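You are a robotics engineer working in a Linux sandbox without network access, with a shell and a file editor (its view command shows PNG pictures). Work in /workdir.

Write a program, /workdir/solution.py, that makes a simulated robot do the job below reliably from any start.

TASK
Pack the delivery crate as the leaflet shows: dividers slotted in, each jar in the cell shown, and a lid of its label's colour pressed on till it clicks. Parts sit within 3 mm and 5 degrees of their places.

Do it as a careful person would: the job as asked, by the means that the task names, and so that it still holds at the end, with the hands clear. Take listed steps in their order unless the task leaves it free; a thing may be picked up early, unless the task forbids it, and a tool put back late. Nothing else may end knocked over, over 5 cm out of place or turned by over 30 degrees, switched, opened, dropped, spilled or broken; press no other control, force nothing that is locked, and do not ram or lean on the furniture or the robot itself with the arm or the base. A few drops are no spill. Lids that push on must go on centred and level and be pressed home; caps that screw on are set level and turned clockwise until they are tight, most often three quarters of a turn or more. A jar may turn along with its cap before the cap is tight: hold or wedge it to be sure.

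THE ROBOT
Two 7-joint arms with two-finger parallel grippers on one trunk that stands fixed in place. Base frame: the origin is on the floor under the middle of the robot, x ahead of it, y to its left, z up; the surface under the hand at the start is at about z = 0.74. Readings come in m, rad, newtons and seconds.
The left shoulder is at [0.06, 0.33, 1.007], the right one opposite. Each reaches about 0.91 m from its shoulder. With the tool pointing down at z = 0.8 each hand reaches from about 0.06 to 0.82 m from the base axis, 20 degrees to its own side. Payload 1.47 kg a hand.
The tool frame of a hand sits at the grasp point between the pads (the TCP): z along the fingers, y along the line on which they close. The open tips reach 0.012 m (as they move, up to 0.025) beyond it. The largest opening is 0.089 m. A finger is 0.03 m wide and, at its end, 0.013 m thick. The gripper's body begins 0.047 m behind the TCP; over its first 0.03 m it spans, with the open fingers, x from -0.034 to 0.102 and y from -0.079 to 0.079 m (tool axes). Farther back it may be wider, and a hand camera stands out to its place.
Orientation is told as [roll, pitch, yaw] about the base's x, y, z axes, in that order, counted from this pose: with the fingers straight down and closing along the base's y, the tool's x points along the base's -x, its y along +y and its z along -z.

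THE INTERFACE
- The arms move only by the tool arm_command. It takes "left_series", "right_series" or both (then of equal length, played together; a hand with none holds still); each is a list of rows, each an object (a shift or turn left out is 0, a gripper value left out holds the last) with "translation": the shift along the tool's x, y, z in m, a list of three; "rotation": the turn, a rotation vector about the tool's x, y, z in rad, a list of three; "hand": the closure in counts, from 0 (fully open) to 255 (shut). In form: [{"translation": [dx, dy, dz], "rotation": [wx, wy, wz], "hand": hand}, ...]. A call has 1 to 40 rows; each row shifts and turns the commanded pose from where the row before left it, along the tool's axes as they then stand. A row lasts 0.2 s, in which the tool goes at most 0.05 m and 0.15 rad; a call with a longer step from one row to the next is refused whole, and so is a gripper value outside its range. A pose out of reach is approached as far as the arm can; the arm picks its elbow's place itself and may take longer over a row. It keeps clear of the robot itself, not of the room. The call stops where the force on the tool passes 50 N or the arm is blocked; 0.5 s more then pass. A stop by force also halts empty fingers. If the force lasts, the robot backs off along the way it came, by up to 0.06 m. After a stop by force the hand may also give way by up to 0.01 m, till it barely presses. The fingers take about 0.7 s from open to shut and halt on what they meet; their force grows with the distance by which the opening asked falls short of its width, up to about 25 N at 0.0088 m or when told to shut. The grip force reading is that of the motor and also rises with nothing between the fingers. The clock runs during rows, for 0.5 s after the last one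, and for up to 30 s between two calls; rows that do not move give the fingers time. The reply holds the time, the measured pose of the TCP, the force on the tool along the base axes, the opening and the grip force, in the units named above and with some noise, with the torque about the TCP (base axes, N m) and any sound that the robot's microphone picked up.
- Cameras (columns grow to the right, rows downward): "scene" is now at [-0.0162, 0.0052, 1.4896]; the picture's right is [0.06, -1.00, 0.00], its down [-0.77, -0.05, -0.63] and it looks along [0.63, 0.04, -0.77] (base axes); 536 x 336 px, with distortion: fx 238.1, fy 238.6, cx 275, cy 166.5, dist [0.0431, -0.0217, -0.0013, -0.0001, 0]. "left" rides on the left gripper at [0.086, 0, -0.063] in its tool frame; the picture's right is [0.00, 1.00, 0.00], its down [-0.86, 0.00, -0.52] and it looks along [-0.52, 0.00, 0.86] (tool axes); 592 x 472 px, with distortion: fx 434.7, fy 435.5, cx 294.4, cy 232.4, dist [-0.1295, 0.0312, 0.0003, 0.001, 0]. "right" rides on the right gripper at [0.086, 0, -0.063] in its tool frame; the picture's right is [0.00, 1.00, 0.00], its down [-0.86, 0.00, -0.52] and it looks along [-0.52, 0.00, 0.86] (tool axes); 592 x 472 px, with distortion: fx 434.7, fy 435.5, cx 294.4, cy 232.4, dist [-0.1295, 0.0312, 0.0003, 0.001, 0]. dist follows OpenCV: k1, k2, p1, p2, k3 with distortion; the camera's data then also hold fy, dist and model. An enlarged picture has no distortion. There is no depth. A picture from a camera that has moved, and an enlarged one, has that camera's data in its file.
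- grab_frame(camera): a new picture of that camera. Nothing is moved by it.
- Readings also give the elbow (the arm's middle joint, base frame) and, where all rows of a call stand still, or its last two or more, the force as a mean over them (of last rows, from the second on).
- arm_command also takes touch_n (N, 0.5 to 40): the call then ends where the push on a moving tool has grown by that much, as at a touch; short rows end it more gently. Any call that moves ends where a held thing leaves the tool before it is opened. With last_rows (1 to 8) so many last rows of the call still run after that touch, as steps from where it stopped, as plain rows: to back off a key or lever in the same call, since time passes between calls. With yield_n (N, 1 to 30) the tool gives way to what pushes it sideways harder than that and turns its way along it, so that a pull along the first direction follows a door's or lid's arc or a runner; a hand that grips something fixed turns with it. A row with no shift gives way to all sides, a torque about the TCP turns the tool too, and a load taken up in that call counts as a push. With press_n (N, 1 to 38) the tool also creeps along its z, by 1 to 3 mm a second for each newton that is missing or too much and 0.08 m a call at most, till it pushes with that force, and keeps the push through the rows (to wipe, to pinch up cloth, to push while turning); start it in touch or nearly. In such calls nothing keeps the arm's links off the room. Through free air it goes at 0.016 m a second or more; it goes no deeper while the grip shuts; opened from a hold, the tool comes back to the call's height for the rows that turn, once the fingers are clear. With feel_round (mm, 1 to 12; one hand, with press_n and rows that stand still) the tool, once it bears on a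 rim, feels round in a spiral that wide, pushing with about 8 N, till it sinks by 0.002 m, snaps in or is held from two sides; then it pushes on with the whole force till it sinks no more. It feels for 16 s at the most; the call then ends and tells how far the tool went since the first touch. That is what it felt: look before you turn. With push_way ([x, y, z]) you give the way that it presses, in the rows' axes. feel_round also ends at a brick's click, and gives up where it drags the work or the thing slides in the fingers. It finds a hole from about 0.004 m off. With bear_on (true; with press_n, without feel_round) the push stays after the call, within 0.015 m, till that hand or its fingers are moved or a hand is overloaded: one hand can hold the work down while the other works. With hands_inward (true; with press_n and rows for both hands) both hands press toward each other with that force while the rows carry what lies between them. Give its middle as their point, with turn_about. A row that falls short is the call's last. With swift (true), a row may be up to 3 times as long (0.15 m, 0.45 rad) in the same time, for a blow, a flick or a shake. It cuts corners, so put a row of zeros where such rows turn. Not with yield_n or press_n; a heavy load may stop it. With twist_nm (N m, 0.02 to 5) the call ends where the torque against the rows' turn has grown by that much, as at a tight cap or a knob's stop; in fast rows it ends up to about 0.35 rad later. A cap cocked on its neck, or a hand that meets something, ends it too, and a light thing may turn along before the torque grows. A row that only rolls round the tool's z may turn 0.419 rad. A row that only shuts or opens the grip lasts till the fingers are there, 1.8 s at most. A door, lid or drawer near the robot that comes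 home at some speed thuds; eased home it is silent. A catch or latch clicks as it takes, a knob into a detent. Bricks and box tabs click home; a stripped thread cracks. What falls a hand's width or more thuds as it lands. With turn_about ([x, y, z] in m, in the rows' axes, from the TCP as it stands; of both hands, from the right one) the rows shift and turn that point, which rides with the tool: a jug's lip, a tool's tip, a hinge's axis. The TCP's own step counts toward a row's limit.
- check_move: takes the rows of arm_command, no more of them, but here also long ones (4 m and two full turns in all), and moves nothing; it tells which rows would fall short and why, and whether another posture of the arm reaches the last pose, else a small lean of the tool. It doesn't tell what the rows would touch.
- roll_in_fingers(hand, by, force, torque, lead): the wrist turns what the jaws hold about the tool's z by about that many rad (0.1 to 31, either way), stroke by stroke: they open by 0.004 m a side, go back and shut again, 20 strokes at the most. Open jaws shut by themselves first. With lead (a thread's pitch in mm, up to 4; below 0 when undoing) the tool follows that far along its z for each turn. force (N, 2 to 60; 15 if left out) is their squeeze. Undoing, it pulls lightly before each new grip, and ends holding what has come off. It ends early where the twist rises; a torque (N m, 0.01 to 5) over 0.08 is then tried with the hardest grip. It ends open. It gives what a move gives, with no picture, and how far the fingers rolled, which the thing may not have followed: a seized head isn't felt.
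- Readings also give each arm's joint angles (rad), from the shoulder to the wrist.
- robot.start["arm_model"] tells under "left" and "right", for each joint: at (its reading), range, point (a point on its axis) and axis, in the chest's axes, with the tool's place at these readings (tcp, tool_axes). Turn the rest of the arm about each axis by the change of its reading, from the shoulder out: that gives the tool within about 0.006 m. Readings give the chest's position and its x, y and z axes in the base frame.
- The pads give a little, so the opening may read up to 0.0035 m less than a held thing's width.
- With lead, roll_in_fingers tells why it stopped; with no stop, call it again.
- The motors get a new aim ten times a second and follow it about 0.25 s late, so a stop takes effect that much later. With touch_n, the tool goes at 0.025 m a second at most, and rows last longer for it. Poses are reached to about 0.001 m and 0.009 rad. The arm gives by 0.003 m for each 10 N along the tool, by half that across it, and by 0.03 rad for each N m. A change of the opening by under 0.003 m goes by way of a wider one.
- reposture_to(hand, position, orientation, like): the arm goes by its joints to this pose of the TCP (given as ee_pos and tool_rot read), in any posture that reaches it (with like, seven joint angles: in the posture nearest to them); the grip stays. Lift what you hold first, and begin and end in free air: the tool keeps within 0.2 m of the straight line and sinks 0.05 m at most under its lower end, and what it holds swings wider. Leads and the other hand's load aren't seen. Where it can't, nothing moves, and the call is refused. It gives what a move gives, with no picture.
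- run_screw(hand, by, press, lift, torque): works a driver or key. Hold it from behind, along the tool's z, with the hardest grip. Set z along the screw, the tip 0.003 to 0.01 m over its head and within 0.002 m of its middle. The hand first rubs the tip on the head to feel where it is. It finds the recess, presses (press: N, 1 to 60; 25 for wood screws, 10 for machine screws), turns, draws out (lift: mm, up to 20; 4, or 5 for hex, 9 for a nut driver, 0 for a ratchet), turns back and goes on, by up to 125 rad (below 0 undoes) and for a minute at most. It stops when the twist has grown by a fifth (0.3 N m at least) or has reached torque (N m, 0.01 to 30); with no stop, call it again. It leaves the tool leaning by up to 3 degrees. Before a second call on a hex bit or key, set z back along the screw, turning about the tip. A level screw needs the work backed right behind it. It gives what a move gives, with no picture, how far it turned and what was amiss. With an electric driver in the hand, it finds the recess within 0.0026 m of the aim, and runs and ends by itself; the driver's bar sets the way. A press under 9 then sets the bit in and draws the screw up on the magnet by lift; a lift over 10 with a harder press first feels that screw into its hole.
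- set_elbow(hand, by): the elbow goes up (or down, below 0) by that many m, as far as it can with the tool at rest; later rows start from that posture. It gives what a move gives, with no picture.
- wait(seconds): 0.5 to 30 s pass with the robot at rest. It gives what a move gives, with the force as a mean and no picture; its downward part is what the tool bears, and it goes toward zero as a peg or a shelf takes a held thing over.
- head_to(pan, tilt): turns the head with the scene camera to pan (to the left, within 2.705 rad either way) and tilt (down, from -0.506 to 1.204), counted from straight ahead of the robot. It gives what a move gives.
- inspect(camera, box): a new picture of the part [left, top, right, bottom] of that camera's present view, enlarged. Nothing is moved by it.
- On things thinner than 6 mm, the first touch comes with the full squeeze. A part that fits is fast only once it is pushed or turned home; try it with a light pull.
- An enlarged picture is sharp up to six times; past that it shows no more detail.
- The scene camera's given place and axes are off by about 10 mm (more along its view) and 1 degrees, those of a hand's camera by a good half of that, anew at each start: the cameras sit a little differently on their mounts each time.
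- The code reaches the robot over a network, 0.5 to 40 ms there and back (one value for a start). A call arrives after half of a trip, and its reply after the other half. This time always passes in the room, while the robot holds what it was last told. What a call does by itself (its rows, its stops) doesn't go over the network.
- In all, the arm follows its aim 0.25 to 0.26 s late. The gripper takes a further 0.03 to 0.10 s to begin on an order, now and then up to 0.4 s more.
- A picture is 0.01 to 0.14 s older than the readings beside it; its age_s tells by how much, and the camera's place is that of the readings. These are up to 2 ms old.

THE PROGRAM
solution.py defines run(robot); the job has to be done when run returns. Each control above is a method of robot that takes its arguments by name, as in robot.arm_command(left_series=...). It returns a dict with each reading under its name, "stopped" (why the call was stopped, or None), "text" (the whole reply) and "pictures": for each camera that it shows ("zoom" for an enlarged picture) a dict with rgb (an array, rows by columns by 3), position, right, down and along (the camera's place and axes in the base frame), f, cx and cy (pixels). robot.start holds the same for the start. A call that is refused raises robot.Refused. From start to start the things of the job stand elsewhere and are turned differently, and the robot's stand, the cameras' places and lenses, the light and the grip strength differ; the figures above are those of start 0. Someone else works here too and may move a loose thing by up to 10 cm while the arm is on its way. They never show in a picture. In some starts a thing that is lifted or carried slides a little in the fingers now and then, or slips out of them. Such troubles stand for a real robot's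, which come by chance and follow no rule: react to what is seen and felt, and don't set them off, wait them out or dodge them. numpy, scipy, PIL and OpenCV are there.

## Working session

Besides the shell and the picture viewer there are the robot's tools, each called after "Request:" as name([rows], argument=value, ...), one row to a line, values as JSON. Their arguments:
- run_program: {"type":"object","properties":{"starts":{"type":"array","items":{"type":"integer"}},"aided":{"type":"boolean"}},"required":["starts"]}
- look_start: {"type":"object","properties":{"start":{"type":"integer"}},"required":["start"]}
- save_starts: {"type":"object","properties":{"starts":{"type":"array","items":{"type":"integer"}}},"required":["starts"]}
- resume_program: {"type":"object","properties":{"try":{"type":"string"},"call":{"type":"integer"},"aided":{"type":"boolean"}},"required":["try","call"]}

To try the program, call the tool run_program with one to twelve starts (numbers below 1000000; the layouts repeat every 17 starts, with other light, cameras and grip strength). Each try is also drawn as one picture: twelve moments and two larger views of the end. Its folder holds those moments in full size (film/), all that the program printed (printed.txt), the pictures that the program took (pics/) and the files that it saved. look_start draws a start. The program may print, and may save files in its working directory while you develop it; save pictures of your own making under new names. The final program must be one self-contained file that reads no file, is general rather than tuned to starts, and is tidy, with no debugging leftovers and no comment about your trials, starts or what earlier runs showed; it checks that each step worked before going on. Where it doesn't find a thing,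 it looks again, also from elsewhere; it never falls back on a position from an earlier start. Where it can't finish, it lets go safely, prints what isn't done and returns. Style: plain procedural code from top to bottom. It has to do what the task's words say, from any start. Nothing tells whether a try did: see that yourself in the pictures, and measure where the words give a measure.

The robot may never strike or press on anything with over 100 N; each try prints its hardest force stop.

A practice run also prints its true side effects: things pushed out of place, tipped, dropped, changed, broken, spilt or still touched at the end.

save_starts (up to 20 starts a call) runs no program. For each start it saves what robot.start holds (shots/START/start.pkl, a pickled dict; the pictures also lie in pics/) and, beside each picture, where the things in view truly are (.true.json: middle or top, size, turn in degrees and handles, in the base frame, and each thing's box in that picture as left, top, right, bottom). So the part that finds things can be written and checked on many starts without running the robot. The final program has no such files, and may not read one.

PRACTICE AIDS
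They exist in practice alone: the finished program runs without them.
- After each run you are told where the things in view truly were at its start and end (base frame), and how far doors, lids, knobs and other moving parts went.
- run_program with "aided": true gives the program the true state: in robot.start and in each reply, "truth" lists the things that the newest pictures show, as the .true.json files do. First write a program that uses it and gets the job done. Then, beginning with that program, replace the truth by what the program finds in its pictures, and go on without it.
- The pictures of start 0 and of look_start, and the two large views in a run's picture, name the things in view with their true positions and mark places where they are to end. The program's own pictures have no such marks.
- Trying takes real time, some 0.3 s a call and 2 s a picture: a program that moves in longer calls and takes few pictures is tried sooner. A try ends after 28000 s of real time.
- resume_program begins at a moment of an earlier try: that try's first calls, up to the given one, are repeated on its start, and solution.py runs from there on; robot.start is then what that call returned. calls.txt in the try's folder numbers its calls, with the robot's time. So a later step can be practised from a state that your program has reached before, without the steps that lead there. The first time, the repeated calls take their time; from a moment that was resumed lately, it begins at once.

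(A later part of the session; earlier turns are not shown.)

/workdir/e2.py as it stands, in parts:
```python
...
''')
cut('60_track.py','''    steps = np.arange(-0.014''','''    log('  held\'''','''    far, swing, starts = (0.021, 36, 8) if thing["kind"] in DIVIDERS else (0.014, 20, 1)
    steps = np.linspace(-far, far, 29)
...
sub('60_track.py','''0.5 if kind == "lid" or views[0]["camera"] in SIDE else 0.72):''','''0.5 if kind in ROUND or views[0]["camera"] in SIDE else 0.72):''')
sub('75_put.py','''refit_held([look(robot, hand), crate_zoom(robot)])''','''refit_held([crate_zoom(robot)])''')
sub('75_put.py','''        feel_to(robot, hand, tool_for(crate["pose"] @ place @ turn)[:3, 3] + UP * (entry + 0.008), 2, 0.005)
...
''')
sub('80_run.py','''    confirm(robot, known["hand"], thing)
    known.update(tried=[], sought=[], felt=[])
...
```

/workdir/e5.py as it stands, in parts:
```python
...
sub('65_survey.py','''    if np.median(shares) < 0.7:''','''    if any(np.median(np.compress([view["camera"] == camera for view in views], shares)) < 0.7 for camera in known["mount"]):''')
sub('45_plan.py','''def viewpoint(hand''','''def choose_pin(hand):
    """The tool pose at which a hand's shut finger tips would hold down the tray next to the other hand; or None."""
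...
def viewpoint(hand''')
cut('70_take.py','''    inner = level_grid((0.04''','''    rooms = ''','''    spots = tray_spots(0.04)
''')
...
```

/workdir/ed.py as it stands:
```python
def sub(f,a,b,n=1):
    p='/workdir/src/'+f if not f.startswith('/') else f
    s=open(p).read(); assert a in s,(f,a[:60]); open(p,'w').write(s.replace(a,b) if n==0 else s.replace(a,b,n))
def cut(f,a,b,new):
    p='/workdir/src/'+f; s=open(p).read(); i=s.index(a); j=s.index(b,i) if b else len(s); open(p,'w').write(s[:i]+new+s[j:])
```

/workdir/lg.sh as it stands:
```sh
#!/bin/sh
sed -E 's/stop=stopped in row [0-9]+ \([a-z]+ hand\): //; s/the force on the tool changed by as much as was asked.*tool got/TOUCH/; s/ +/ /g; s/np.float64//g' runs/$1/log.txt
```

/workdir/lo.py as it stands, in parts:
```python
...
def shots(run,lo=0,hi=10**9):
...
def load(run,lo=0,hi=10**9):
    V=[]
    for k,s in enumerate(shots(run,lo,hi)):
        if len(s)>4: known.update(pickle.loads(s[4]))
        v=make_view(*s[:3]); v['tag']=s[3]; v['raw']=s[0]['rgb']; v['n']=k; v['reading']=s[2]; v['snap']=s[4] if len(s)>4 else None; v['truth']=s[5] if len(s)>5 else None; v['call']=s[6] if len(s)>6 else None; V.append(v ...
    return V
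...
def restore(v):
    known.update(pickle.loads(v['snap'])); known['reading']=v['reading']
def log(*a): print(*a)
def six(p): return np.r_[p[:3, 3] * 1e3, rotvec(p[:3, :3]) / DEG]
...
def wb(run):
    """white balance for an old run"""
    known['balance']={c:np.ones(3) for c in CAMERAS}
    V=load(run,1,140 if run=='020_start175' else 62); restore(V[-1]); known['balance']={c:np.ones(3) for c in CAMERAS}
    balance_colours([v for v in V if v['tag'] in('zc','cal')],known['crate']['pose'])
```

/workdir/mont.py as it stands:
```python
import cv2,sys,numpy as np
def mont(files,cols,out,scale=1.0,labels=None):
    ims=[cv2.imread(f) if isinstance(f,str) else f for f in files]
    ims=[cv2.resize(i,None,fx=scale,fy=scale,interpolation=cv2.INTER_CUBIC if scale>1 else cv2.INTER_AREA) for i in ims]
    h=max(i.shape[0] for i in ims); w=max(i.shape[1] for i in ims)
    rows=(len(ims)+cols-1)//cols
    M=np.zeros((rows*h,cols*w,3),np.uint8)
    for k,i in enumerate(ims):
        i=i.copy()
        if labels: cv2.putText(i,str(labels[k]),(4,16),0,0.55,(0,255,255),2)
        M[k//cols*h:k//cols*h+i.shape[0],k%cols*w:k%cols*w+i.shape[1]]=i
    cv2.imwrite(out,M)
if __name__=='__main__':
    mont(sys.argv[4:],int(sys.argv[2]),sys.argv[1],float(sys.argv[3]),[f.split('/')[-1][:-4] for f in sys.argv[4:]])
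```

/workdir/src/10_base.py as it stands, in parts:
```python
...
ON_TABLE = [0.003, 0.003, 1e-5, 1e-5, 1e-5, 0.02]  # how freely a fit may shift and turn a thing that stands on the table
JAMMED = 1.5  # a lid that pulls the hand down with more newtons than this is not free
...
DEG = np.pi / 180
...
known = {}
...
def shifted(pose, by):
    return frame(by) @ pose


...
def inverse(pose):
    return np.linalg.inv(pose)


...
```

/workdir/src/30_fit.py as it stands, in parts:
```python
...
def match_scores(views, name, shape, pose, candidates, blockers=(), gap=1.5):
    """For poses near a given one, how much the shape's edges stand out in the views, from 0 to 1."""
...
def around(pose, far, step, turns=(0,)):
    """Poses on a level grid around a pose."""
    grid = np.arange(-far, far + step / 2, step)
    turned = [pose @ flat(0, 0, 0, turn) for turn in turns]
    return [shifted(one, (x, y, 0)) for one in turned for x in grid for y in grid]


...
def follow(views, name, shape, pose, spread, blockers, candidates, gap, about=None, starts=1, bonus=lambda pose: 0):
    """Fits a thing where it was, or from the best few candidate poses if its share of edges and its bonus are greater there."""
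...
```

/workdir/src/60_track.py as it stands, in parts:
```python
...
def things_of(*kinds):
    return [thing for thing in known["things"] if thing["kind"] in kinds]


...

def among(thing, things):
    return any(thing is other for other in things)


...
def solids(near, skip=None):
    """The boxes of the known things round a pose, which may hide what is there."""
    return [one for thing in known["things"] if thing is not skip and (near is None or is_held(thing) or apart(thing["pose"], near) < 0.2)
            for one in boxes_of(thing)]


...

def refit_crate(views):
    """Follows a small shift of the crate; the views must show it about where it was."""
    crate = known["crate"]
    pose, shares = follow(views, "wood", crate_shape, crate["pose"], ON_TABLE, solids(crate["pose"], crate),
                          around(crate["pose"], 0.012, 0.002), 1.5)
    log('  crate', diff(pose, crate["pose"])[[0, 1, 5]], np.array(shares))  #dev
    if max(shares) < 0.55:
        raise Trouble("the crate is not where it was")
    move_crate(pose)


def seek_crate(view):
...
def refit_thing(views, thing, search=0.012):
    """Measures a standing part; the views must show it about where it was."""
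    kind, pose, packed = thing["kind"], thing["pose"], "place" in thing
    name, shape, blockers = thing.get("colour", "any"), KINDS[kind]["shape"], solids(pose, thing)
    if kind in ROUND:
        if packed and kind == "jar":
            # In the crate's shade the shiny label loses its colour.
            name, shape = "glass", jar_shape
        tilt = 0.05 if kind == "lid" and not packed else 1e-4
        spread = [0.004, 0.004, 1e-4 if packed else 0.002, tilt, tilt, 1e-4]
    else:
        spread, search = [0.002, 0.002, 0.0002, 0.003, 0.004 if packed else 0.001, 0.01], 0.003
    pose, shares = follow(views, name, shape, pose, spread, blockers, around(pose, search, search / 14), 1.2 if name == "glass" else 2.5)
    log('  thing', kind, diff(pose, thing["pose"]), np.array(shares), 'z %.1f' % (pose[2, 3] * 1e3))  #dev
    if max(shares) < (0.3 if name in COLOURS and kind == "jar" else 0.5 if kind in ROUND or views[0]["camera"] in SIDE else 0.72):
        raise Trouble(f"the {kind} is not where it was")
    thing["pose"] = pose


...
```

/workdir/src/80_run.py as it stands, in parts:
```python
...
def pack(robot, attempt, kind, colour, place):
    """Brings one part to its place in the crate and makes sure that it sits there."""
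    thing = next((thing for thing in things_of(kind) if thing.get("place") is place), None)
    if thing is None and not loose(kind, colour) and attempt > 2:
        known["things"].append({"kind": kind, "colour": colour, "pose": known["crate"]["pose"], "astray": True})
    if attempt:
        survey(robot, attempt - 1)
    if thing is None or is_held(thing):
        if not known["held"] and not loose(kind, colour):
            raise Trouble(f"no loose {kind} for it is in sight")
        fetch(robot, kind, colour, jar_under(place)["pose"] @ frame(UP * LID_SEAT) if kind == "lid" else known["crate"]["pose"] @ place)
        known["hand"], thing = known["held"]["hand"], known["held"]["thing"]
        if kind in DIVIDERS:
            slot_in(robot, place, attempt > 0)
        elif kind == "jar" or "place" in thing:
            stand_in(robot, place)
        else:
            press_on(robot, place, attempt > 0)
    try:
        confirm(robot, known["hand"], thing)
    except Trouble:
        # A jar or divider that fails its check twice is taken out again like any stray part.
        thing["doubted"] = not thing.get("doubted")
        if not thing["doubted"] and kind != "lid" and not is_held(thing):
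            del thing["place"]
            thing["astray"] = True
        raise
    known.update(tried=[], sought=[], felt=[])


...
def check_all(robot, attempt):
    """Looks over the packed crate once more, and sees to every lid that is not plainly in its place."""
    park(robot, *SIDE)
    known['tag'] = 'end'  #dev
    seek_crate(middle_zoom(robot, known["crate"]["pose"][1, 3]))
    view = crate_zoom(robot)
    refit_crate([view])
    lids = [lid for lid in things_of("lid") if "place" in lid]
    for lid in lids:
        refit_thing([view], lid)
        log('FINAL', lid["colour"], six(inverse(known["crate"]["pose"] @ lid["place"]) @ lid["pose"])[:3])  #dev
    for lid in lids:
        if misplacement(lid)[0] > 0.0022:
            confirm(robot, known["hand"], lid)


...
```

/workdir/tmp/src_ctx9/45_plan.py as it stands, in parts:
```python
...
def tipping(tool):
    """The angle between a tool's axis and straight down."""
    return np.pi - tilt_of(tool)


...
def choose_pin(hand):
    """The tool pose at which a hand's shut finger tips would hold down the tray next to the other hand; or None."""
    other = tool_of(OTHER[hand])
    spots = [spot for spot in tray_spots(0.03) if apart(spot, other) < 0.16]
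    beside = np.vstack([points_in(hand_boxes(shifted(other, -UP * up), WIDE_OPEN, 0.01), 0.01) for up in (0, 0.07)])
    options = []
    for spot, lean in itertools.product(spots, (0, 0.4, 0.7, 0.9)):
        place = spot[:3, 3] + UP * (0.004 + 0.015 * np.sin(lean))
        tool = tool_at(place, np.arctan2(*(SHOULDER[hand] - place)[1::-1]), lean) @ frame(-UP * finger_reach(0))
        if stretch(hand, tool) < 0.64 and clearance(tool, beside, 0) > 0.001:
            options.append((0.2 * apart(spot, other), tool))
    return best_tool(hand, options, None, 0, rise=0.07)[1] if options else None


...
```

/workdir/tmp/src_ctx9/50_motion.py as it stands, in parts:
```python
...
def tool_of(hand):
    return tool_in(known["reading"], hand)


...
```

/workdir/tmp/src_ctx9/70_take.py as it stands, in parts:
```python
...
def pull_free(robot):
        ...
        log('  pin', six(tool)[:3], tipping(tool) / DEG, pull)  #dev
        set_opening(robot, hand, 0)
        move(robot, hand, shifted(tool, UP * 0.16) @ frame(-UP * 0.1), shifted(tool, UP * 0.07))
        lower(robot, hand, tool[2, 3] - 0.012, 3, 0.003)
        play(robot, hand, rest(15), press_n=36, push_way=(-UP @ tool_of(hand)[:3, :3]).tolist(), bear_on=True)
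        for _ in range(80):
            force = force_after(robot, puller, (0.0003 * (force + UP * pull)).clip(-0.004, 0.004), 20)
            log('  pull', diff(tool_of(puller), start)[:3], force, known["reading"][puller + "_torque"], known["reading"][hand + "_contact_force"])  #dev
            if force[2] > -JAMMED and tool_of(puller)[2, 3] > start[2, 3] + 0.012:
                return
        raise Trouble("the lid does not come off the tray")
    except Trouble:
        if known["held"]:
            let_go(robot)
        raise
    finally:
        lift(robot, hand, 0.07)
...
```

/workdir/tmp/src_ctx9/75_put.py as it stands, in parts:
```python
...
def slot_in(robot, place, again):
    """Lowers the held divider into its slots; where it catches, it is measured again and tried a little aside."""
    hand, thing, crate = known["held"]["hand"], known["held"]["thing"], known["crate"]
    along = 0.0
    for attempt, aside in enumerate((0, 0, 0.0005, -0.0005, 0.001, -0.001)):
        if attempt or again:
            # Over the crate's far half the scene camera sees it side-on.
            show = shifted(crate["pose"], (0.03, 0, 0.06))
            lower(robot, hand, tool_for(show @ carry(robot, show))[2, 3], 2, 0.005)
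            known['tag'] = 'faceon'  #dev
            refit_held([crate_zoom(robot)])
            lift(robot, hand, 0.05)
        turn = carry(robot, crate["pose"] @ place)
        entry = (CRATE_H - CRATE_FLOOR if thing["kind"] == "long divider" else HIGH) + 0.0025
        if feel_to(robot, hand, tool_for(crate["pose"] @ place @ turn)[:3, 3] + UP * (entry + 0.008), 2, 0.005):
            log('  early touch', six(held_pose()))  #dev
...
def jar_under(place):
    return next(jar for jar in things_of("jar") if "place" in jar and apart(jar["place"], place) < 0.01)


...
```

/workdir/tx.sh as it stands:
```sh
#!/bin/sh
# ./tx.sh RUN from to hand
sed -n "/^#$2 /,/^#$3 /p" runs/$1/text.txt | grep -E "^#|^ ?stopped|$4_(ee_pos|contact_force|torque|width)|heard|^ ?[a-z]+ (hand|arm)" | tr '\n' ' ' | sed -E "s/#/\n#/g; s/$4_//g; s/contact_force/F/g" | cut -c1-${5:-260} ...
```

View /workdir/tmp/a.png

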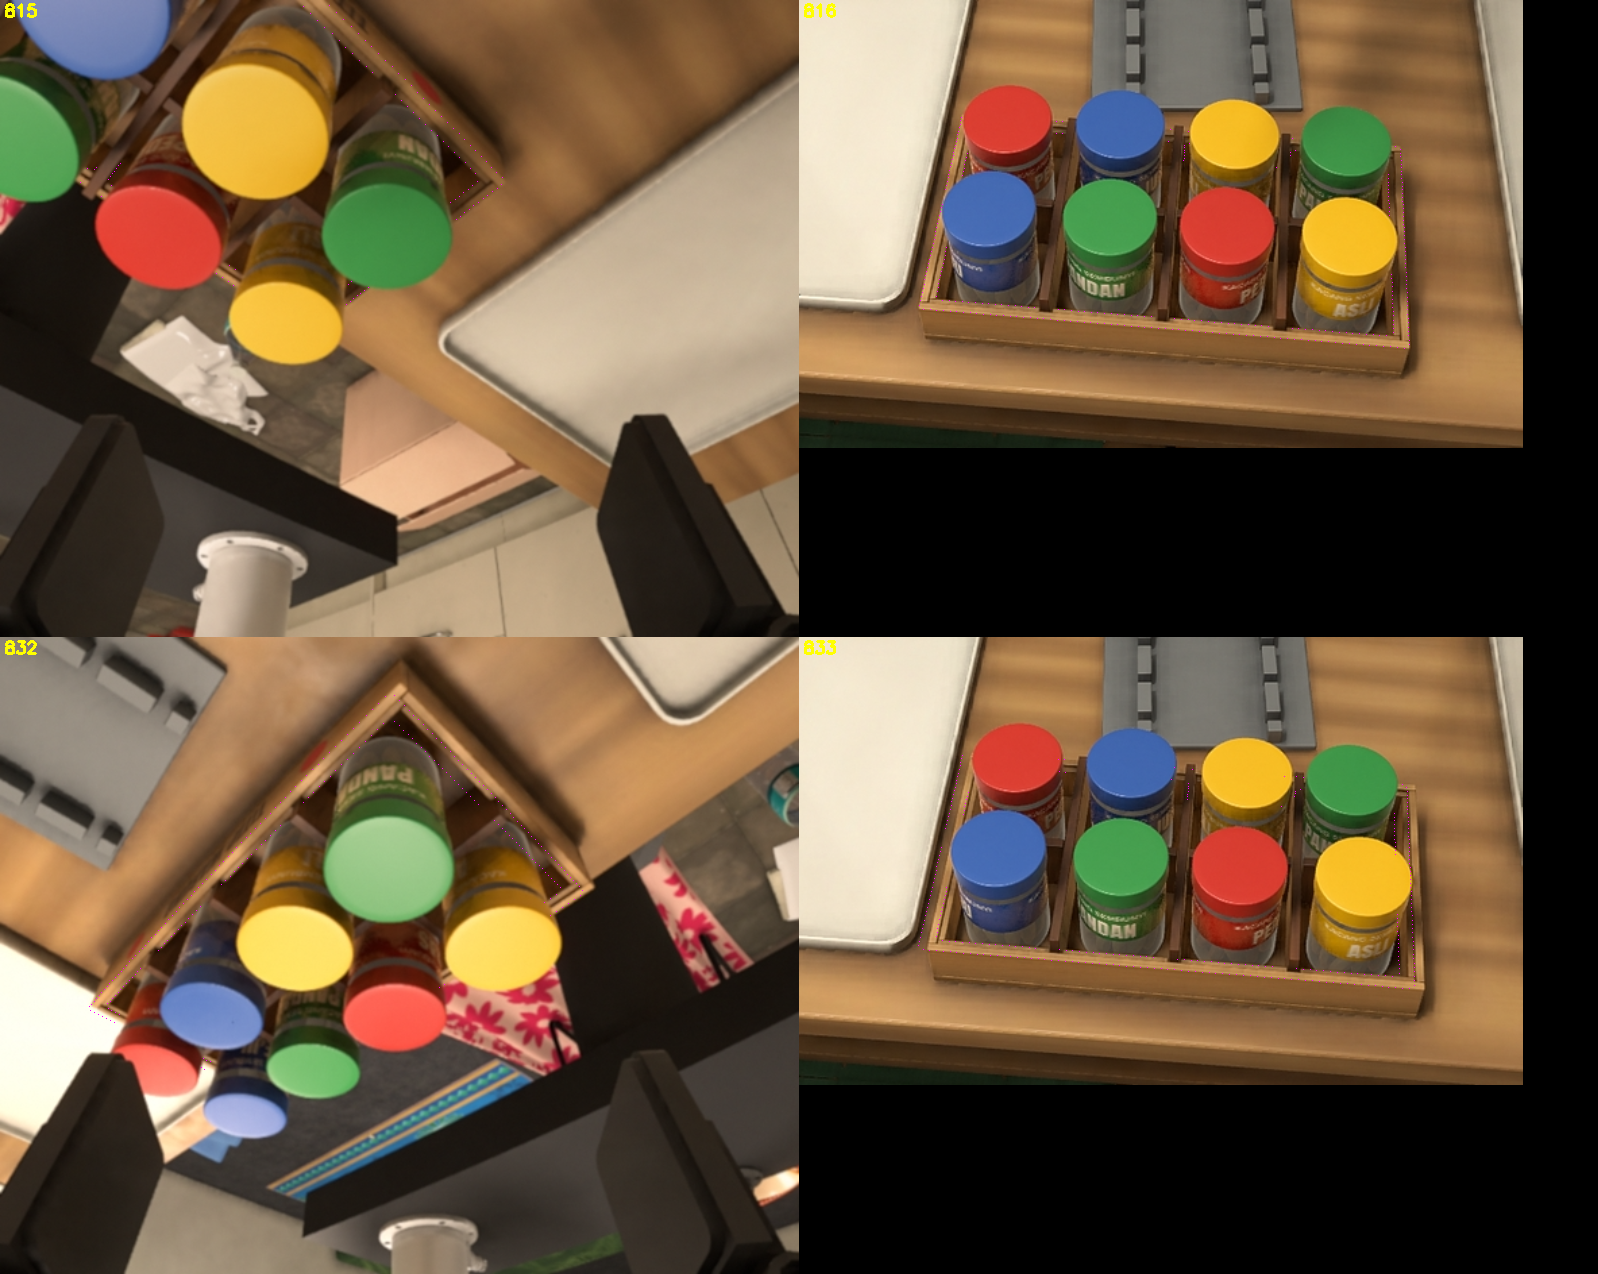

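```bash
cd /workdir; python3 - <<'E'
from ed import *
cut('60_track.py','def refit_crate(views):','    log(\'  crate\'','''def refit_crate(views):
    """Follows a small shift of the crate; the views must show it about where it was."""
    def lids_agree(pose):
        # Little shows of a full crate, but its lids have to move with it.
        return sum(match_scores(views, lid["colour"], lid_shape, lid["pose"], [pose @ inverse(crate["pose"]) @ lid["pose"]], gap=2.5)[0]
                   for lid in packed("lid")) / 8

    crate = known["crate"]
    pose, shares = follow(views, "wood", crate_shape, crate["pose"], ON_TABLE, solids(crate["pose"], crate),
                          around(crate["pose"], 0.012, 0.002), 1.5, bonus=lids_agree)
''')
sub('60_track.py','''def among(thing''','''def packed(kind):
    return [thing for thing in things_of(kind) if "place" in thing]


def among(thing''')
sub('60_track.py','''kind, pose, packed = thing["kind"], thing["pose"], "place" in thing''','''kind, pose, inside = thing["kind"], thing["pose"], "place" in thing''')
sub('60_track.py','if packed and kind == "jar"','if inside and kind == "jar"')
sub('60_track.py','and not packed else','and not inside else')
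sub('60_track.py','1e-4 if packed else','1e-4 if inside else')
sub('60_track.py','0.004 if packed else','0.004 if inside else')
sub('75_put.py','''for jar in things_of("jar") if "place" in jar and apart''','''for jar in packed("jar") if apart''')
sub('80_run.py','''    lids = [lid for lid in things_of("lid") if "place" in lid]
    for lid in lids:''','''    for lid in packed("lid"):''')
sub('80_run.py','''    for lid in lids:
        if misplacement''','''    for lid in packed("lid"):
        if misplacement''')
sub('80_run.py','''thing = next((thing for thing in things_of(kind) if thing.get("place") is place), None)''','''thing = next((thing for thing in packed(kind) if thing["place"] is place), None)''')
E
cat > t58.py <<'E'
exec(open("lo.py").read())
run='020_start201'; wb(run)
for lo,hi in ((815,816),(832,833)):
    V=load(run,lo-1,hi)[-2:]; restore(V[-1]); t=time.time(); refit_crate(V); print(time.time()-t)
E
python3 t58.py; ./lg.sh 020_start178 | sed -n '/^1087.5/,$p' | grep -v -E "found|tray|short \[" | cut -c1-150 | head -90
```

```text
  crate [-0.03  0.01  0.01] [0.6  0.89]
0.5789542198181152
   moved [-0.04 -5.67  0.    0.    0.   -0.02] [0.8  0.85] [0.58 0.8 ] 0.88
  crate [-0.11 -5.59 -0.01] [0.8  0.85]
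0.7658288478851318
1087.5 #541 SLIP jar [434.08 105.33 851.88 0.25 -0.09 0.02] the held thing left the tool; the commanded pose is now the measured one F=[-0.17, -0.84, 
1087.5 #541 TROUBLE it slipped out of the fingers stopped in row 9 (left hand): the held thing left the tool; the commanded pose is now the measured o
1092.4 #544 crate [-0.15 0.1 0.09] [0.9]
1158.2 #566 grasp jar green left [428.21 224.88 812.72] lean 0 yaw 135 room 8.0
1180.9 #573 shut [ 0.41 -0.23 0.98] stop=None F=[0.12, 0.06, 0.15] T=[0.0, 0.0, 0.02] w=50.6 g=28 
1183.1 #574 meet left [520.3 32.08 950.33 84.18 -37.54 37.59] [520.01 -31.1 950.01 -84.2 -37.58 -37.56]
1205.6 #582 held [-0.16 0.89 -2.01 0.29 0.09 0. ] [0.96 0.79]
1218.7 #587 shut [-0.23 -1.01 0.42] stop=None F=[-0.3, -0.43, 0.3] T=[0.13, 0.03, 0.05] w=50.7 g=28 
1231.9 #593 held [ 0.02 0.17 0.36 0.57 0.2 -0. ] [0.21 0.93]
1231.9 #593 crate [ 0.22 -0.05 -0.05] [0.89 0.86]
1243.9 #597 down [ 0.89 -0.25 0.16 -0.09 -0.01 0.01] False True tool got F=[0.2, 0.6, 0.2] T=[0.04, 0.02, 0.0] w=50.7 g=28 
1251.4 #603 crate [-0.08 0.33 0.09] [0.81 0.98]
1251.4 #603 thing jar [0.09 0.08 0.02 0. 0. 0. ] [0.7 0.84] z 748.0
1251.4 #603 PLACED jar green [ 0.28 1. 0.15 -0. 0. ] 1.0 0.0
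1261.0 #605 thing lid [ 1.41 0.91 -0.13 1.47 0.01 -0. ] [0.91] z 741.9
1261.0 #605 grasp lid green right [ 553.41 -222.09 765.37] lean 0 yaw -127 room 7.2
1270.0 #609 thing lid [ 0.73 0.77 2.29 0.34 -0.18 -0. ] [0.91] z 744.2
1277.1 #613 shut [ 0.23 -0.08 -0.18] stop=None F=[-0.03, 0.11, 0.03] T=[0.01, 0.03, -0.02] w=55.0 g=28 
1285.3 #618 held [ 0.35 0.15 0.45 -0.8 0.62 -0. ] [0.67]
1285.3 #618 crate [-0.21 -0.42 -0.05] [0.73 0.93]
1294.6 #622 press [0. 0.] [ 0.62 0.36 1.19 -0.04 -0.13 0.04] .01, 0.01, -0.02] w=55.0 g=28 
1297.5 #623 press 12 [ 0.72 1.26 -0.01] w=55.0 g=28 {'heard': 'snap'}
1305.0 #629 crate [0.19 0.5 0. ] [0.78 0.88]
1305.0 #629 thing lid [-0.41 -0.45 0.02 -0. -0. 0. ] [0.88 0.9 ] z 815.0
1305.0 #629 PLACED lid green [-0.52 1.51 0.16 -0. 0. ] 1.6 0.0
1305.0 #629 grasp lid green left [435.7 106.36 838.52] lean 0 yaw 45 room 3.7
1326.1 #636 thing lid [-0.19 -1. 0.01 -0. -0. 0. ] [0.78] z 815.0
1333.5 #640 shut [-0.19 -0.54 0.6 ] stop=None F=[-0.1, 0.17, 0.17] T=[0.02, -0.02, 0.01] w=54.9 g=28 
1337.3 #643 down [ 0.1 0.35 0.17 -0.12 -0.12 -0. ] False True ool got F=[0.9, -0.4, 0.6] T=[0.01, -0.03, 0.0] w=54.9 g=28 
1344.2 #649 crate [-0.27 -0.77 0.01] [0.94 0.82]
1344.2 #649 thing lid [ 0.48 1.12 0.01 0. -0. 0. ] [0.89 0. ] z 815.0
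1344.2 #649 PLACED lid green [-1.42 0.63 0.14 -0. 0. ] 1.6 0.0
1355.3 #652 thing lid [-2.54 1.32 0.27 1.16 -0.7 -0. ] [0.94] z 742.3
1355.3 #652 grasp lid yellow right [ 615.46 -386.68 765.77] lean 0 yaw -135 room 8.0
1363.8 #656 thing lid [0.47 0.9 1.82 0.03 0.25 0.01] [0.89] z 744.1
1371.1 #660 shut [ 0.08 -0.16 -0.4 ] stop=None F=[-0.28, 0.21, 0.12] T=[-0.03, -0.01, -0.01] w=54.3 g=28 
1382.9 #667 held [ 0.03 0.15 0.59 -0.64 0.66 -0. ] [0.82]
1382.9 #667 crate [ 0.06 0.34 -0.01] [0.87 0.91]
1392.5 #671 press [0. 0.] [ 0.47 -0.2 0.85 -0.22 -0.05 -0.08] w=54.3 g=28 {'heard': 'snap'}
1394.0 #672 press 12 [1.17 0.6 0.45] 0.03, 0.05, 0.01] w=54.3 g=28 
1401.2 #678 crate [0.17 0.04 0.01] [0.7 0.85]
1401.2 #678 thing lid [-0.57 -0.33 0.04 -0. -0. 0. ] [0.9 0.84] z 815.0
1401.2 #678 PLACED lid yellow [-0.44 0.46 0.17 -0. 0. ] 0.7 0.0
1412.1 #680 thing lid [-5.32 2.74 1.1 0.24 -0.13 -0. ] [0.85] z 743.1
1412.1 #680 grasp lid blue right [ 453.68 -214.26 766.6 ] lean 0 yaw -240 room 6.1
1422.0 #684 thing lid [ 0.65 -0.85 1.06 0.1 0.39 0. ] [0.81] z 744.2
1429.5 #688 shut [0.14 0.03 0.39] stop=None F=[0.02, 0.06, -0.01] T=[0.03, 0.0, -0.05] w=55.1 g=28 
1436.9 #693 moved [-0.14 0.13 -0.22 0.31 0.32 0. ] [0.8] [0.75]
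1436.9 #693 held [ 0.06 -0.35 0.54 1.2 0.71 0. ] [0.8]
1436.9 #693 crate [-0.14 -0.02 -0.01] [0.43 0.9 ]
1448.5 #700 press [0. 0.] [ 0.54 -0.2 1.28 0.24 0.05 -0.29] w=55.1 g=28 {'heard': 'snap'}
1449.8 #701 press 12 [ 0.54 -0.1 1.28] 0.02, 0.02, 0.02] w=55.1 g=28 
1457.9 #707 crate [ 0.03 -0.02 -0.01] [0.78 0.85]
1457.9 #707 thing lid [-0.32 0.11 0.04 0. 0. -0. ] [0.69 0.78] z 815.0
1457.9 #707 PLACED lid blue [-0.09 -0.5 0.18 -0. 0. ] 0.5 0.0
1464.5 #709 thing lid [-5.15 0.98 0.32 0.84 -0.23 -0. ] [0.94] z 742.3
1464.5 #709 grasp lid red right [ 624.85 -222.02 765.82] lean 0 yaw -113 room 8.0
1472.6 #713 thing lid [ 0.52 1.07 1.54 -0.38 -0.48 -0.01] [0.86] z 743.9
1479.6 #717 shut [-0.13 0.04 0.58] stop=None F=[0.0, -0.12, 0.22] T=[0.01, -0.02, -0.01] w=54.2 g=27 
1487.3 #722 held [ 0.11 0.02 0.32 -0.61 0.26 -0. ] [0.85]
1487.3 #722 crate [-0.01 0.04 0.02] [0.5 0.88]
1496.8 #726 press [0. 0.] [ 0.47 0.25 0.41 -0.02 -0.08 0.16] w=54.2 g=28 {'heard': 'snap'}
1498.3 #727 press 12 [0.07 0.25 0.41] 0.02, 0.05, 0.02] w=54.2 g=27 
1508.4 #735 crate [ 0.02 -0.05 -0. ] [0.46 0.84]
1508.4 #735 thing lid [-0.2 0.29 0.01 -0. -0. 0. ] [0.87 0.97] z 815.0
1508.4 #735 PLACED lid red [-1.11 -0.23 0.15 -0. 0. ] 1.1 0.0
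1516.1 #739 crate [-0.02 0.12 0.01] [0.86]
1516.1 #740 crate [-0. -0.13 -0.02] [0.85]
1516.1 #740 thing lid [ 0.92 0.12 0. 0. -0. -0. ] [0.87] z 815.0
1516.1 #740 FINAL blue [0.74 0.54 0.15]
1516.1 #740 thing lid [ 0.58 0.64 0. -0. 0. -0. ] [0.93] z 815.0
1516.1 #740 FINAL red [-1.18 1.11 0.16]
1516.1 #740 thing lid [ 0.44 -0.04 0. -0. -0. -0. ] [0.97] z 815.0
1516.1 #740 FINAL red [-1.07 0.21 0.15]
1516.1 #740 thing lid [ 0.85 0.52 0. -0. -0. -0. ] [0.98] z 815.0
1516.1 #740 FINAL yellow [-0.96 1.31 0.17]
1516.1 #740 thing lid [ 0.66 -0.03 0. -0. -0. -0. ] [0.86] z 815.0
1516.1 #740 FINAL blue [-0.06 0.16 0.18]
1516.1 #740 moved [-4.89 5.39 -0. -0. 0. -0. ] [0.94] [0.12]
1516.1 #740 thing lid [-4.46 6.59 -0. -0. 0. -0. ] [0.94] z 815.0
1516.1 #740 FINAL yellow [-5.79 -5.31 0.15]
1516.1 #740 thing lid [ 0.44 0.68 0. -0. 0. -0. ] [1.] z 815.0
1516.1 #740 FINAL green [-0.93 0.66 0.16]
1516.1 #740 thing lid [ 0.13 0.69 0. -0. -0. -0. ] [0.97] z 815.0
1516.1 #740 FINAL green [-2.11 0.75 0.14]
1526.7 #745 crate [0.14 0.31 0.03] [0.89 0.94]
1526.7 #745 thing lid [-0.11 -0.48 0.02 -0. -0. 0. ] [0.88 0.97] z 815.0
1526.7 #745 PLACED lid yellow [-5.3 -5.42 0.17 -0. 0. ] 7.6 0.0
1526.7 #745 grasp lid yellow left [498.68 111.05 838.54] lean 0 yaw 142 room 2.4
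1548.4 #752 thing lid [-0.04 -0.14 0.01 -0. 0. 0. ] [0.89] z 815.0
```

```bash
cd /workdir; python3 - <<'E'
from ed import *
sub('75_put.py','''            # Over the crate's far half the scene camera sees it side-on.
            show = shifted(crate["pose"], (0.03, 0, 0.06))''','''            # Over the crate's far half the scene camera sees it side-on, each time before another background.
            show = shifted(crate["pose"], (0.03, 0, 0.06 + 0.01 * (attempt % 3)))''')
E
./lg.sh 020_start201 | sed -n '/^ 6[4-9][0-9]\./,/^1150/p' | grep -v -E "found|tray |short \[" | cut -c1-170 | head -120
```

```text
 640.3 #328 press [0. 0.] [0.44 0.07 1.01 0.07 0.08 0.17] w=54.8 g=25 {'heard': 'snap'}
 641.9 #329 press 12 [0.14 0.67 0.81] .03, 0.03, -0.01] w=54.8 g=24 
 649.8 #335 crate [-0.12 0.24 0.05] [0.98 0.99]
 649.8 #335 thing lid [-0.27 -0.36 0.03 -0. -0. -0. ] [0.46 0.93] z 815.0
 649.8 #335 PLACED lid blue [ 0.78 -0.31 0.08 -0. 0. ] 0.8 0.0
 658.3 #337 thing lid [-3.09 1.82 1.34 0.01 0.39 0. ] [0.83] z 743.3
 658.3 #337 grasp lid green right [ 644.91 -449.18 766.84] lean 0 yaw -142 room 8.0
 666.3 #341 thing lid [ 1.23 0.2 1.78 0.34 -0.11 -0. ] [0.81] z 745.1
 673.2 #345 shut [-0.57 -0.84 -0.42] stop=None F=[0.01, -0.11, 0.4] T=[-0.11, 0.1, 0.03] w=54.9 g=25 
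 677.3 #347 pin [ 561.81 -359.69 775.29] 51.566201561774086 18
 703.5 #354 pull [ 0.6 -1.9 0.2] [ 9.8 -3.89 -10.88] [-0.01, -0.11, 0.05] [-16.8, 20.3, 35.5]
 708.5 #355 pull [ 0.9 -2.8 0.7] [ 2.48 -2.58 -10.17] [-0.11, -0.07, 0.04] [-15.4, 17.3, 35.8]
 713.2 #356 pull [ 1. -3.1 1. ] [ 4.22 -2.82 -13.56] [-0.1, -0.13, 0.0] [-13.6, 16.0, 34.0]
 717.9 #357 pull [ 1.4 -3.3 1.1] [ 2.63 -2.2 -14. ] [-0.1, -0.03, -0.03] [-13.1, 14.3, 33.5]
 722.6 #358 pull [ 1.9 -4.4 1.4] [ 3.64 -1.58 -16.07] [-0.09, -0.11, -0.1] [-11.1, 12.1, 34.2]
 727.3 #359 pull [ 3. -5.2 1.8] [ 0.36 -2.67 -19.39] [-0.11, -0.02, 0.02] [-8.8, 9.6, 35.5]
 732.0 #360 pull [ 3.1 -5.2 2.2] [ 0.1 -2.59 -19.2 ] [-0.14, 0.04, -0.01] [-8.4, 9.6, 35.2]
 736.8 #361 pull [ 3.5 -5.2 2.4] [ -1.02 -2.16 -19.82] [-0.09, 0.08, -0.01] [-7.2, 9.1, 33.4]
 741.5 #362 pull [ 3.6 -5.2 2.8] [ -2.44 -2.17 -18.08] [-0.12, 0.09, 0.0] [-7.4, 9.5, 34.2]
 746.2 #363 pull [ 3.8 -5.3 3.2] [ 0.45 1.59 -18.65] [-0.03, 0.0, -0.02] [-7.5, 7.9, 33.7]
 750.9 #364 pull [ 3.9 -5.6 3.6] [ -0.12 0.02 -17.43] [-0.04, 0.02, -0.03] [-7.8, 10.8, 33.7]
 755.7 #365 pull [ 3.9 -5.8 4. ] [ -0.58 -0.5 -17.5 ] [-0.03, 0.03, -0.06] [-7.9, 10.0, 35.0]
 760.4 #366 pull [ 3.9 -5.8 4.3] [ -0.74 -0.21 -16.87] [-0.02, 0.06, -0.03] [-7.9, 9.0, 35.0]
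 765.1 #367 pull [ 3.9 -5.7 4.5] [ -0.89 -0.15 -16.38] [-0.03, 0.03, -0.03] [-8.5, 9.5, 34.9]
 769.8 #368 pull [ 3.8 -5.7 4.8] [ 2.42 0.42 -18.29] [-0.02, -0.02, 0.01] [-8.9, 9.6, 34.9]
 774.6 #369 pull [ 3.9 -5.6 5. ] [ -1.45 0.45 -15.45] [-0.03, -0.01, -0.03] [-7.9, 9.5, 35.0]
 779.3 #370 pull [ 3.9 -5.7 5.4] [ -0.65 -0.37 -17.32] [-0.04, 0.03, -0.05] [-7.6, 9.3, 34.8]
 784.0 #371 pull [ 3.9 -5.7 5.6] [ -0.96 -0.19 -16.69] [-0.03, 0.04, -0.01] [-8.5, 10.1, 34.1]
 788.7 #372 pull [ 3.9 -5.7 5.9] [ 2.28 0.21 -18.18] [0.02, -0.03, -0.02] [-8.5, 9.1, 35.4]
 793.4 #373 pull [ 3.9 -6. 6.5] [ -1.34 0.26 -15.48] [-0.04, -0.02, -0.02] [-7.1, 8.5, 34.9]
 798.1 #374 pull [ 3.9 -5.9 6.8] [ -0.43 -1.15 -17.45] [-0.1, 0.02, 0.0] [-7.2, 10.0, 34.7]
 802.9 #375 pull [ 3.8 -5.8 7.3] [ 1.9 -0.23 -18.07] [0.02, -0.03, 0.01] [-7.0, 9.6, 34.7]
 807.6 #376 pull [ 3.7 -5.8 7.6] [ 2.07 0.68 -17.49] [-0.01, -0.05, -0.03] [-8.1, 9.4, 34.8]
 812.3 #377 pull [ 8.2 -3.8 18.4] [ -0.41 0.47 -14.38] [-0.09, 0.0, 0.08] [-6.3, 5.6, 33.3]
 817.0 #378 pull [10.2 -2.8 22.9] [1.22 2.83 0.03] [-0.07, -0.1, 0.09] [-6.5, 7.0, 33.3]
 835.4 #385 SLIP lid [ 654.42 -454. 783.72 0.08 -0.23 0.33] the held thing left the tool; the commanded pose is now the measured one F=[-4.7, 4.1, 12.4] T=[-0.04, 0.25, -
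 835.4 #385 TROUBLE it slipped out of the fingers stopped in row 5 (right hand): the held thing left the tool; the commanded pose is now the measured one snap
 846.3 #392 crate [0.09 0.17 0.03] [0.92]
 915.9 #417 grasp lid green right [ 663.17 -473.8 779.93] lean 7 yaw -209 room 8.0
 936.7 #424 shut [-0.3 -0.68 -0.04] stop=None F=[-0.07, 1.28, 0.24] T=[0.09, 0.02, 0.05] w=54.4 g=25 
 940.8 #426 pin [ 563.53 -366.14 775.29] 51.566201561774086 18
 964.2 #431 pull [ 0.7 -2.5 0.7] [ 8.87 -5.03 -9.45] [-0.12, -0.07, -0.09] [-6.8, 15.9, 34.0]
 969.2 #432 pull [ 0.8 -2.6 1.5] [ 4.65 -3. -9.44] [-0.13, 0.06, -0.04] [-5.7, 14.7, 35.2]
 974.1 #433 pull [ 1.1 -2.8 2.7] [ 2.18 -1.83 -9.46] [-0.12, 0.18, -0.02] [-5.1, 13.5, 33.3]
 978.8 #434 pull [ 1.6 -3.2 4.4] [ 3.72 -1.25 -11.44] [-0.08, 0.1, -0.02] [-6.3, 12.9, 34.0]
 983.5 #435 pull [ 6.2 -4.7 12.8] [ 0.39 -2.19 -10.55] [-0.15, 0.06, 0.01] [-5.2, 12.4, 34.7]
 988.3 #436 pull [ 7.5 -5.5 15.6] [ 2.5 -3.19 -8.25] [-0.1, -0.06, 0.0] [-3.2, 10.9, 34.4]
 993.2 #437 pull [ 8.5 -5.6 18.7] [ 4.06 -3.1 -8.83] [-0.02, -0.12, -0.01] [-3.2, 10.6, 34.0]
 998.1 #438 pull [ 9.6 -5.5 23.1] [ 4.22 -1.4 -6.81] [0.02, -0.17, -0.03] [-0.9, 9.2, 34.0]
 999.5 #439 SLIP lid [ 668.3 -495.99 798.02 5.65 8.34 73.92] the held thing left the tool; the commanded pose is now the measured one F=[-1.57, -1.76, 0.12] T=[0.41, 0.51
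1001.2 #440 TROUBLE the left hand caught on something stopped in row 6 (right hand): the held thing left the tool; the commanded pose is now the measured one snap
1019.1 #447 crate [-0. 0.01 0. ] [0.92]
1084.6 #472 grasp lid green right [ 668.1 -457.26 775.97] lean 21 yaw -137 room 8.0
1107.0 #479 shut [-0.33 1.1 2.36] stop=None F=[-1.1, 1.38, 1.91] T=[0.04, 0.05, -0.02] w=55.5 g=25 
1118.3 #485 crate [-0.36 -0.14 -0.03] [0.88 0.94]
1118.3 #485 thing jar [0.18 0.17 0.03 0. 0. 0. ] [0.65 0.92] z 748.0
1127.2 #489 moved [-0.38 -0.31 -0.45 -0.58 0.59 -0. ] [0.67] [0.61]
1127.2 #489 held [ 0.01 0.51 -1.21 1.13 0.84 -0. ] [0.67]
1127.2 #489 crate [ 0.4 -0.07 0.05] [0.83 0.94]
1139.4 #496 press [0. 0.] [ 0.81 0.25 -0.3 -0.27 0.27 -0.26] w=55.5 g=25 {'heard': 'snap'}
1140.9 #497 press 12 [ 1.21 0.75 -0.4 ] 03, -0.02, -0.01] w=55.5 g=25 
1147.7 #503 crate [0.02 0.05 0.06] [0.87 0.94]
1147.7 #503 thing lid [ 0.42 1.62 0.03 -0. 0. 0. ] [0.89 0.83] z 815.0
1147.7 #503 PLACED lid green [ 2.89 -1.43 0.08 0. 0. ] 3.2 0.0
1147.7 #503 grasp lid green left [465.77 55.47 838.53] lean 0 yaw 59 room 3.9
1173.3 #513 thing lid [0.3 0.16 0.01 0. 0. 0. ] [0.76] z 815.0
1180.3 #517 shut [0.14 0.35 1. ] stop=None F=[-0.27, 0.29, 1.74] T=[0.02, 0.06, 0.01] w=55.0 g=25 
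1186.3 #523 down [ 0.6 -0.13 0.09 -0.01 -0.02 0.11] False True got F=[-0.1, -1.0, -0.5] T=[-0.02, 0.01, 0.04] w=55.0 g=25 
1194.4 #529 crate [-0.07 -0.04 -0.13] [0.7 0.95]
1194.4 #529 thing lid [ 0.24 -0.16 0. 0. 0. 0. ] [0.89 0.91] z 815.0
1194.4 #529 PLACED lid green [-0.29 -0.85 0.05 0. 0. ] 0.9 0.0
1206.6 #532 thing lid [-0.2 -2.53 0.43 1.13 -0.37 0. ] [0.93] z 742.4
1206.6 #532 grasp lid red right [ 713.8 -249.53 765.93] lean 0 yaw -120 room 8.0
1216.1 #536 thing lid [-0.18 1.32 1.64 -0. 0.04 0. ] [0.89] z 744.1
1223.2 #540 shut [ 0.47 -0.76 0.12] stop=None F=[-0.08, -0.11, -0.06] T=[-0.01, -0.05, 0.0] w=54.7 g=24 
1231.8 #545 held [-0.26 0.12 0.25 -0.43 0.25 0. ] [0.82]
1231.8 #545 crate [-0.22 -0.08 0.01] [0.9 0.95]
1241.2 #549 press [0. 0.] [ 0.03 0.2 0.96 -0.06 -0.12 -0.05] w=54.7 g=24 {'heard': 'snap'}
1242.6 #550 press 12 [0.73 0.8 0.36] =[0.0, 0.04, 0.0] w=54.7 g=25 
1249.6 #556 crate [0.11 0.03 0.06] [0.84 0.96]
1249.6 #556 thing lid [-0.28 -0.03 0.03 -0. 0. -0. ] [0.9 0.77] z 815.0
1249.6 #556 PLACED lid red [ 0.61 -0.96 0.08 0. 0. ] 1.1 0.0
1256.1 #558 thing lid [ 2.05 0.68 -0.05 0.97 -0.49 0. ] [0.93] z 741.9
1256.1 #558 grasp lid yellow right [ 515.05 -339.32 765.45] lean 0 yaw -135 room 8.0
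1264.0 #562 thing lid [0.63 0.84 1.96 0.2 0.04 0. ] [0.88] z 743.9
1271.0 #566 shut [ 1.04 -1.02 -0.04] stop=None F=[-0.06, 0.19, -0.05] T=[-0.01, 0.0, -0.01] w=54.5 g=25 
1278.7 #571 held [ 0.48 0.8 0.67 -0.31 0.33 -0. ] [0.75]
1278.7 #571 crate [-0. -0.01 -0.02] [0.86 0.96]
1289.8 #577 press [0. 0.] [-0.21 -0.12 0.42 0.12 0.2 -0.05] w=54.5 g=25 {'heard': 'snap'}
1291.2 #578 press 12 [0.29 0.28 0.12] 03, -0.02, -0.01] w=54.5 g=25 
1298.2 #584 crate [-0.02 -0.03 -0.02] [0.79 0.96]
1298.2 #584 thing lid [-0.37 -0.03 0.04 -0. 0. -0. ] [0.77 0.71] z 815.0
1298.2 #584 PLACED lid yellow [-0.31 0.21 0.09 0. 0. ] 0.4 0.0
1307.9 #587 thing jar [ 0.21 0.43 0.67 -0. -0. 0. ] [1.] z 742.7
1307.9 #587 grasp jar green left [681.21 209.43 812.77] lean 0 yaw 135 room 8.0
1315.5 #591 thing jar [ 0.39 -0.33 1.04 0. -0. 0. ] [0.91] z 743.7
1322.7 #595 shut [0.94 0.29 1.08] stop=None F=[-0.32, 0.06, 1.58] T=[0.0, -0.05, 0.01] w=51.7 g=25 
1328.5 #599 held [ 0.61 0.05 0.51 -0.18 -0.16 -0. ] [0.95 0.9 ]
1328.5 #599 crate [-0.05 0.21 0.02] [0.94 0.84]
1341.4 #603 down [-0.08 0.2 0.46 -0.23 -0.12 0.17] False True ool got F=[0.2, 0.3, 1.2] T=[0.04, 0.05, -0.03] w=51.7 g=25 
1349.9 #609 crate [-0.28 -0.54 0.01] [0.76 0.86]
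1349.9 #609 thing jar [-0.04 0.5 0.04 -0. 0. 0. ] [0.65 0.73] z 748.0
1349.9 #609 PLACED jar green [ 0.41 -0.03 0.08 -0. 0. ] 0.4 0.0
1355.6 #611 thing jar [ 0.41 -2.09 -0.76 0. -0. -0. ] [1.] z 741.2
1355.6 #611 grasp jar yellow left [759.76 137.55 813.61] lean 10 yaw 135 room 8.0
1366.2 #615 thing jar [ 1.32 0.44 -0.23 -0. 0. -0. ] [1.] z 741.0
1373.3 #619 shut [-0.51 0.1 -0.38] stop=None F=[0.15, 0.31, 0.1] T=[0.0, -0.02, -0.02] w=51.2 g=25 
1379.4 #623 held [ 0.02 0.45 -0.54 -0.08 -0.08 -0. ] [0.95 0.89]
1379.4 #623 crate [ 0.15 0.4 -0.05] [0.91 0.83]
1394.4 #630 down [ 0.72 -0.45 0.5 0.04 -0.18 0.35] False True tool got F=[0.7, -0.2, 0.7] T=[0.0, 0.0, -0.03] w=51.2 g=25 
1402.9 #636 crate [0.3 0.08 0.1 ] [0.79 0.88]
1402.9 #636 thing jar [-0.77 0.33 0.09 -0. -0. 0. ] [0.81 0.78] z 748.1
1402.9 #636 PLACED jar yellow [-0.07 -0.17 0.14 -0. 0. ] 0.2 0.0
1410.8 #638 thing jar [-0.56 -1.78 1.26 -0. -0. 0. ] [0.91] z 743.3
1410.8 #638 grasp jar blue left [737.44 327.22 813.36] lean 0 yaw 135 room 8.0
1423.2 #644 thing jar [ 0.65 -0.4 1.57 -0. -0. 0. ] [1.] z 744.8
1430.1 #648 shut [0.26 0.18 0.96] stop=None F=[-0.13, 0.0, 0.98] T=[0.0, 0.04, -0.03] w=51.8 g=25 
1437.4 #652 held [ 0.32 0.23 -0.63 -0.05 -0.06 -0. ] [0.95 0.95]
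1437.4 #652 crate [-0.05 0.13 -0.03] [0.87 0.81]
1449.5 #656 down [ 0.36 0.06 2.61 0.13 -0.09 0.04] False True l got F=[-0.1, 0.3, 0.6] T=[0.01, -0.01, -0.03] w=51.3 g=24 
```

```bash
cd /workdir; ./tx.sh 020_start201 377 386 right 220 | cut -c1-260; python3 - <<'E'
exec(open("lo.py").read())
for s in shots('020_start201',336,480): print(s[6],s[3],end='; ')
E
```

```text
#377 arm_command {'series': 21}  ee_pos: [0.6538, -0.4534, 0.7864] F: [-1.2, 2.2, -0.8] torque: [-0.09, 0.0, 0.08] width: 0.0553 
#378 arm_command {'series': 21}  ee_pos: [0.6558, -0.4524, 0.7909] F: [1.8, 3.4, 0.9] torque: [-0.07, -0.1, 0.09] width: 0.0551 
#379 arm_command {'left_series': 9}  ee_pos: [0.6559, -0.4525, 0.791] F: [-0.7, 2.6, 3.8] torque: [-0.03, -0.01, 0.05] width: 0.0551 
#380 arm_command {'left_series': 8}  ee_pos: [0.6559, -0.4527, 0.7909] F: [-0.8, 3.0, 2.3] torque: [-0.01, -0.06, 0.12] width: 0.0551 
#381 arm_command {'left_series': 25}  ee_pos: [0.6559, -0.453, 0.7908] F: [0.3, 3.8, 2.6] torque: [-0.02, -0.08, 0.06] width: 0.0551 
#382 arm_command {'left_series': 4}  ee_pos: [0.6559, -0.4531, 0.7908] F: [0.2, 2.6, 3.0] torque: [-0.02, -0.07, 0.08] width: 0.0551 
#383 arm_command {'left_series': 5}  ee_pos: [0.6559, -0.4532, 0.7907] F: [0.4, 3.1, 3.4] torque: [-0.03, -0.04, 0.07] width: 0.0551 
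#384 reposture_to {'hand': 'left', 'position': [0.2998761570668202, 0.5198964527756044, 1.050791947281244], 'orientation': [-0.0009634498979387285, 0.0018703093390608494, 1.5693222777803313], 'like': [-0.67, -0.59, 0.0, 
#385 arm_command {'series': 10}  ee_pos: [0.653, -0.4542, 0.8069] F: [-4.7, 4.1, 12.4] torque: [-0.04, 0.25, -0.1] width: 0.0 stopped in row 5 (right hand): the held thing left the tool; the commanded pose is now the mea
#386 arm_command {'left_series': 3}  

337 view; 341 hover; 392 zc; 393 zs; 394 zs; 399 side; 401 side; 405 side; 407 side; 409 stray; 411 stray; 413 stray; 415 stray; 417 stray; 447 zc; 448 zs; 449 zs; 454 side; 456 side; 460 side; 462 side; 464 stray; 466 stray; 468 stray; 470 stray; 472 stray; 
```

```bash
cd /workdir; python3 - <<'E'
from ed import *
sub('70_take.py','''            if force[2] > -JAMMED and tool_of(puller)[2, 3] > start[2, 3] + 0.012:''','''            # The lid may swing in the fingers and still hang on the rim, so it is free only well above it.
            if force[2] > -JAMMED and tool_of(puller)[2, 3] > start[2, 3] + 0.04:''')
sub('45_plan.py','for up in (0, 0.07)])','for up in (-0.04, 0, 0.07)])')
E
cat > t59.py <<'E'
exec(open("lo.py").read())
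for run,c,pos,yaw in (('020_start201',341,(644.9,-449.2,766.8),-142),('020_start184',346,None,None)):
    V=[v for v in load(run,c-8,c+2) if v['tag']=='hover']; restore(V[-1])
    t=tool_of('right'); t[2,3]=0.7668
    r=dict(known['reading']); r['right_ee_pos']=list(t[:3,3]); known['reading']=r
    p=choose_pin('left'); print(six(p)[:3],tipping(p)/DEG)
E
python3 t59.py; python3 chk.py | grep -E "UNDEF|^unused \["; ./build.sh; python3 sh2.py 020_start201 0.9 3 341 392 409 411 415 464
```

```text
[ 561.81 -359.69  775.29] 51.566201561774086
[ 561.55 -360.17  775.29] 51.566201561774086
unused ['base64', 'rim_points', 'run', 'time']
```

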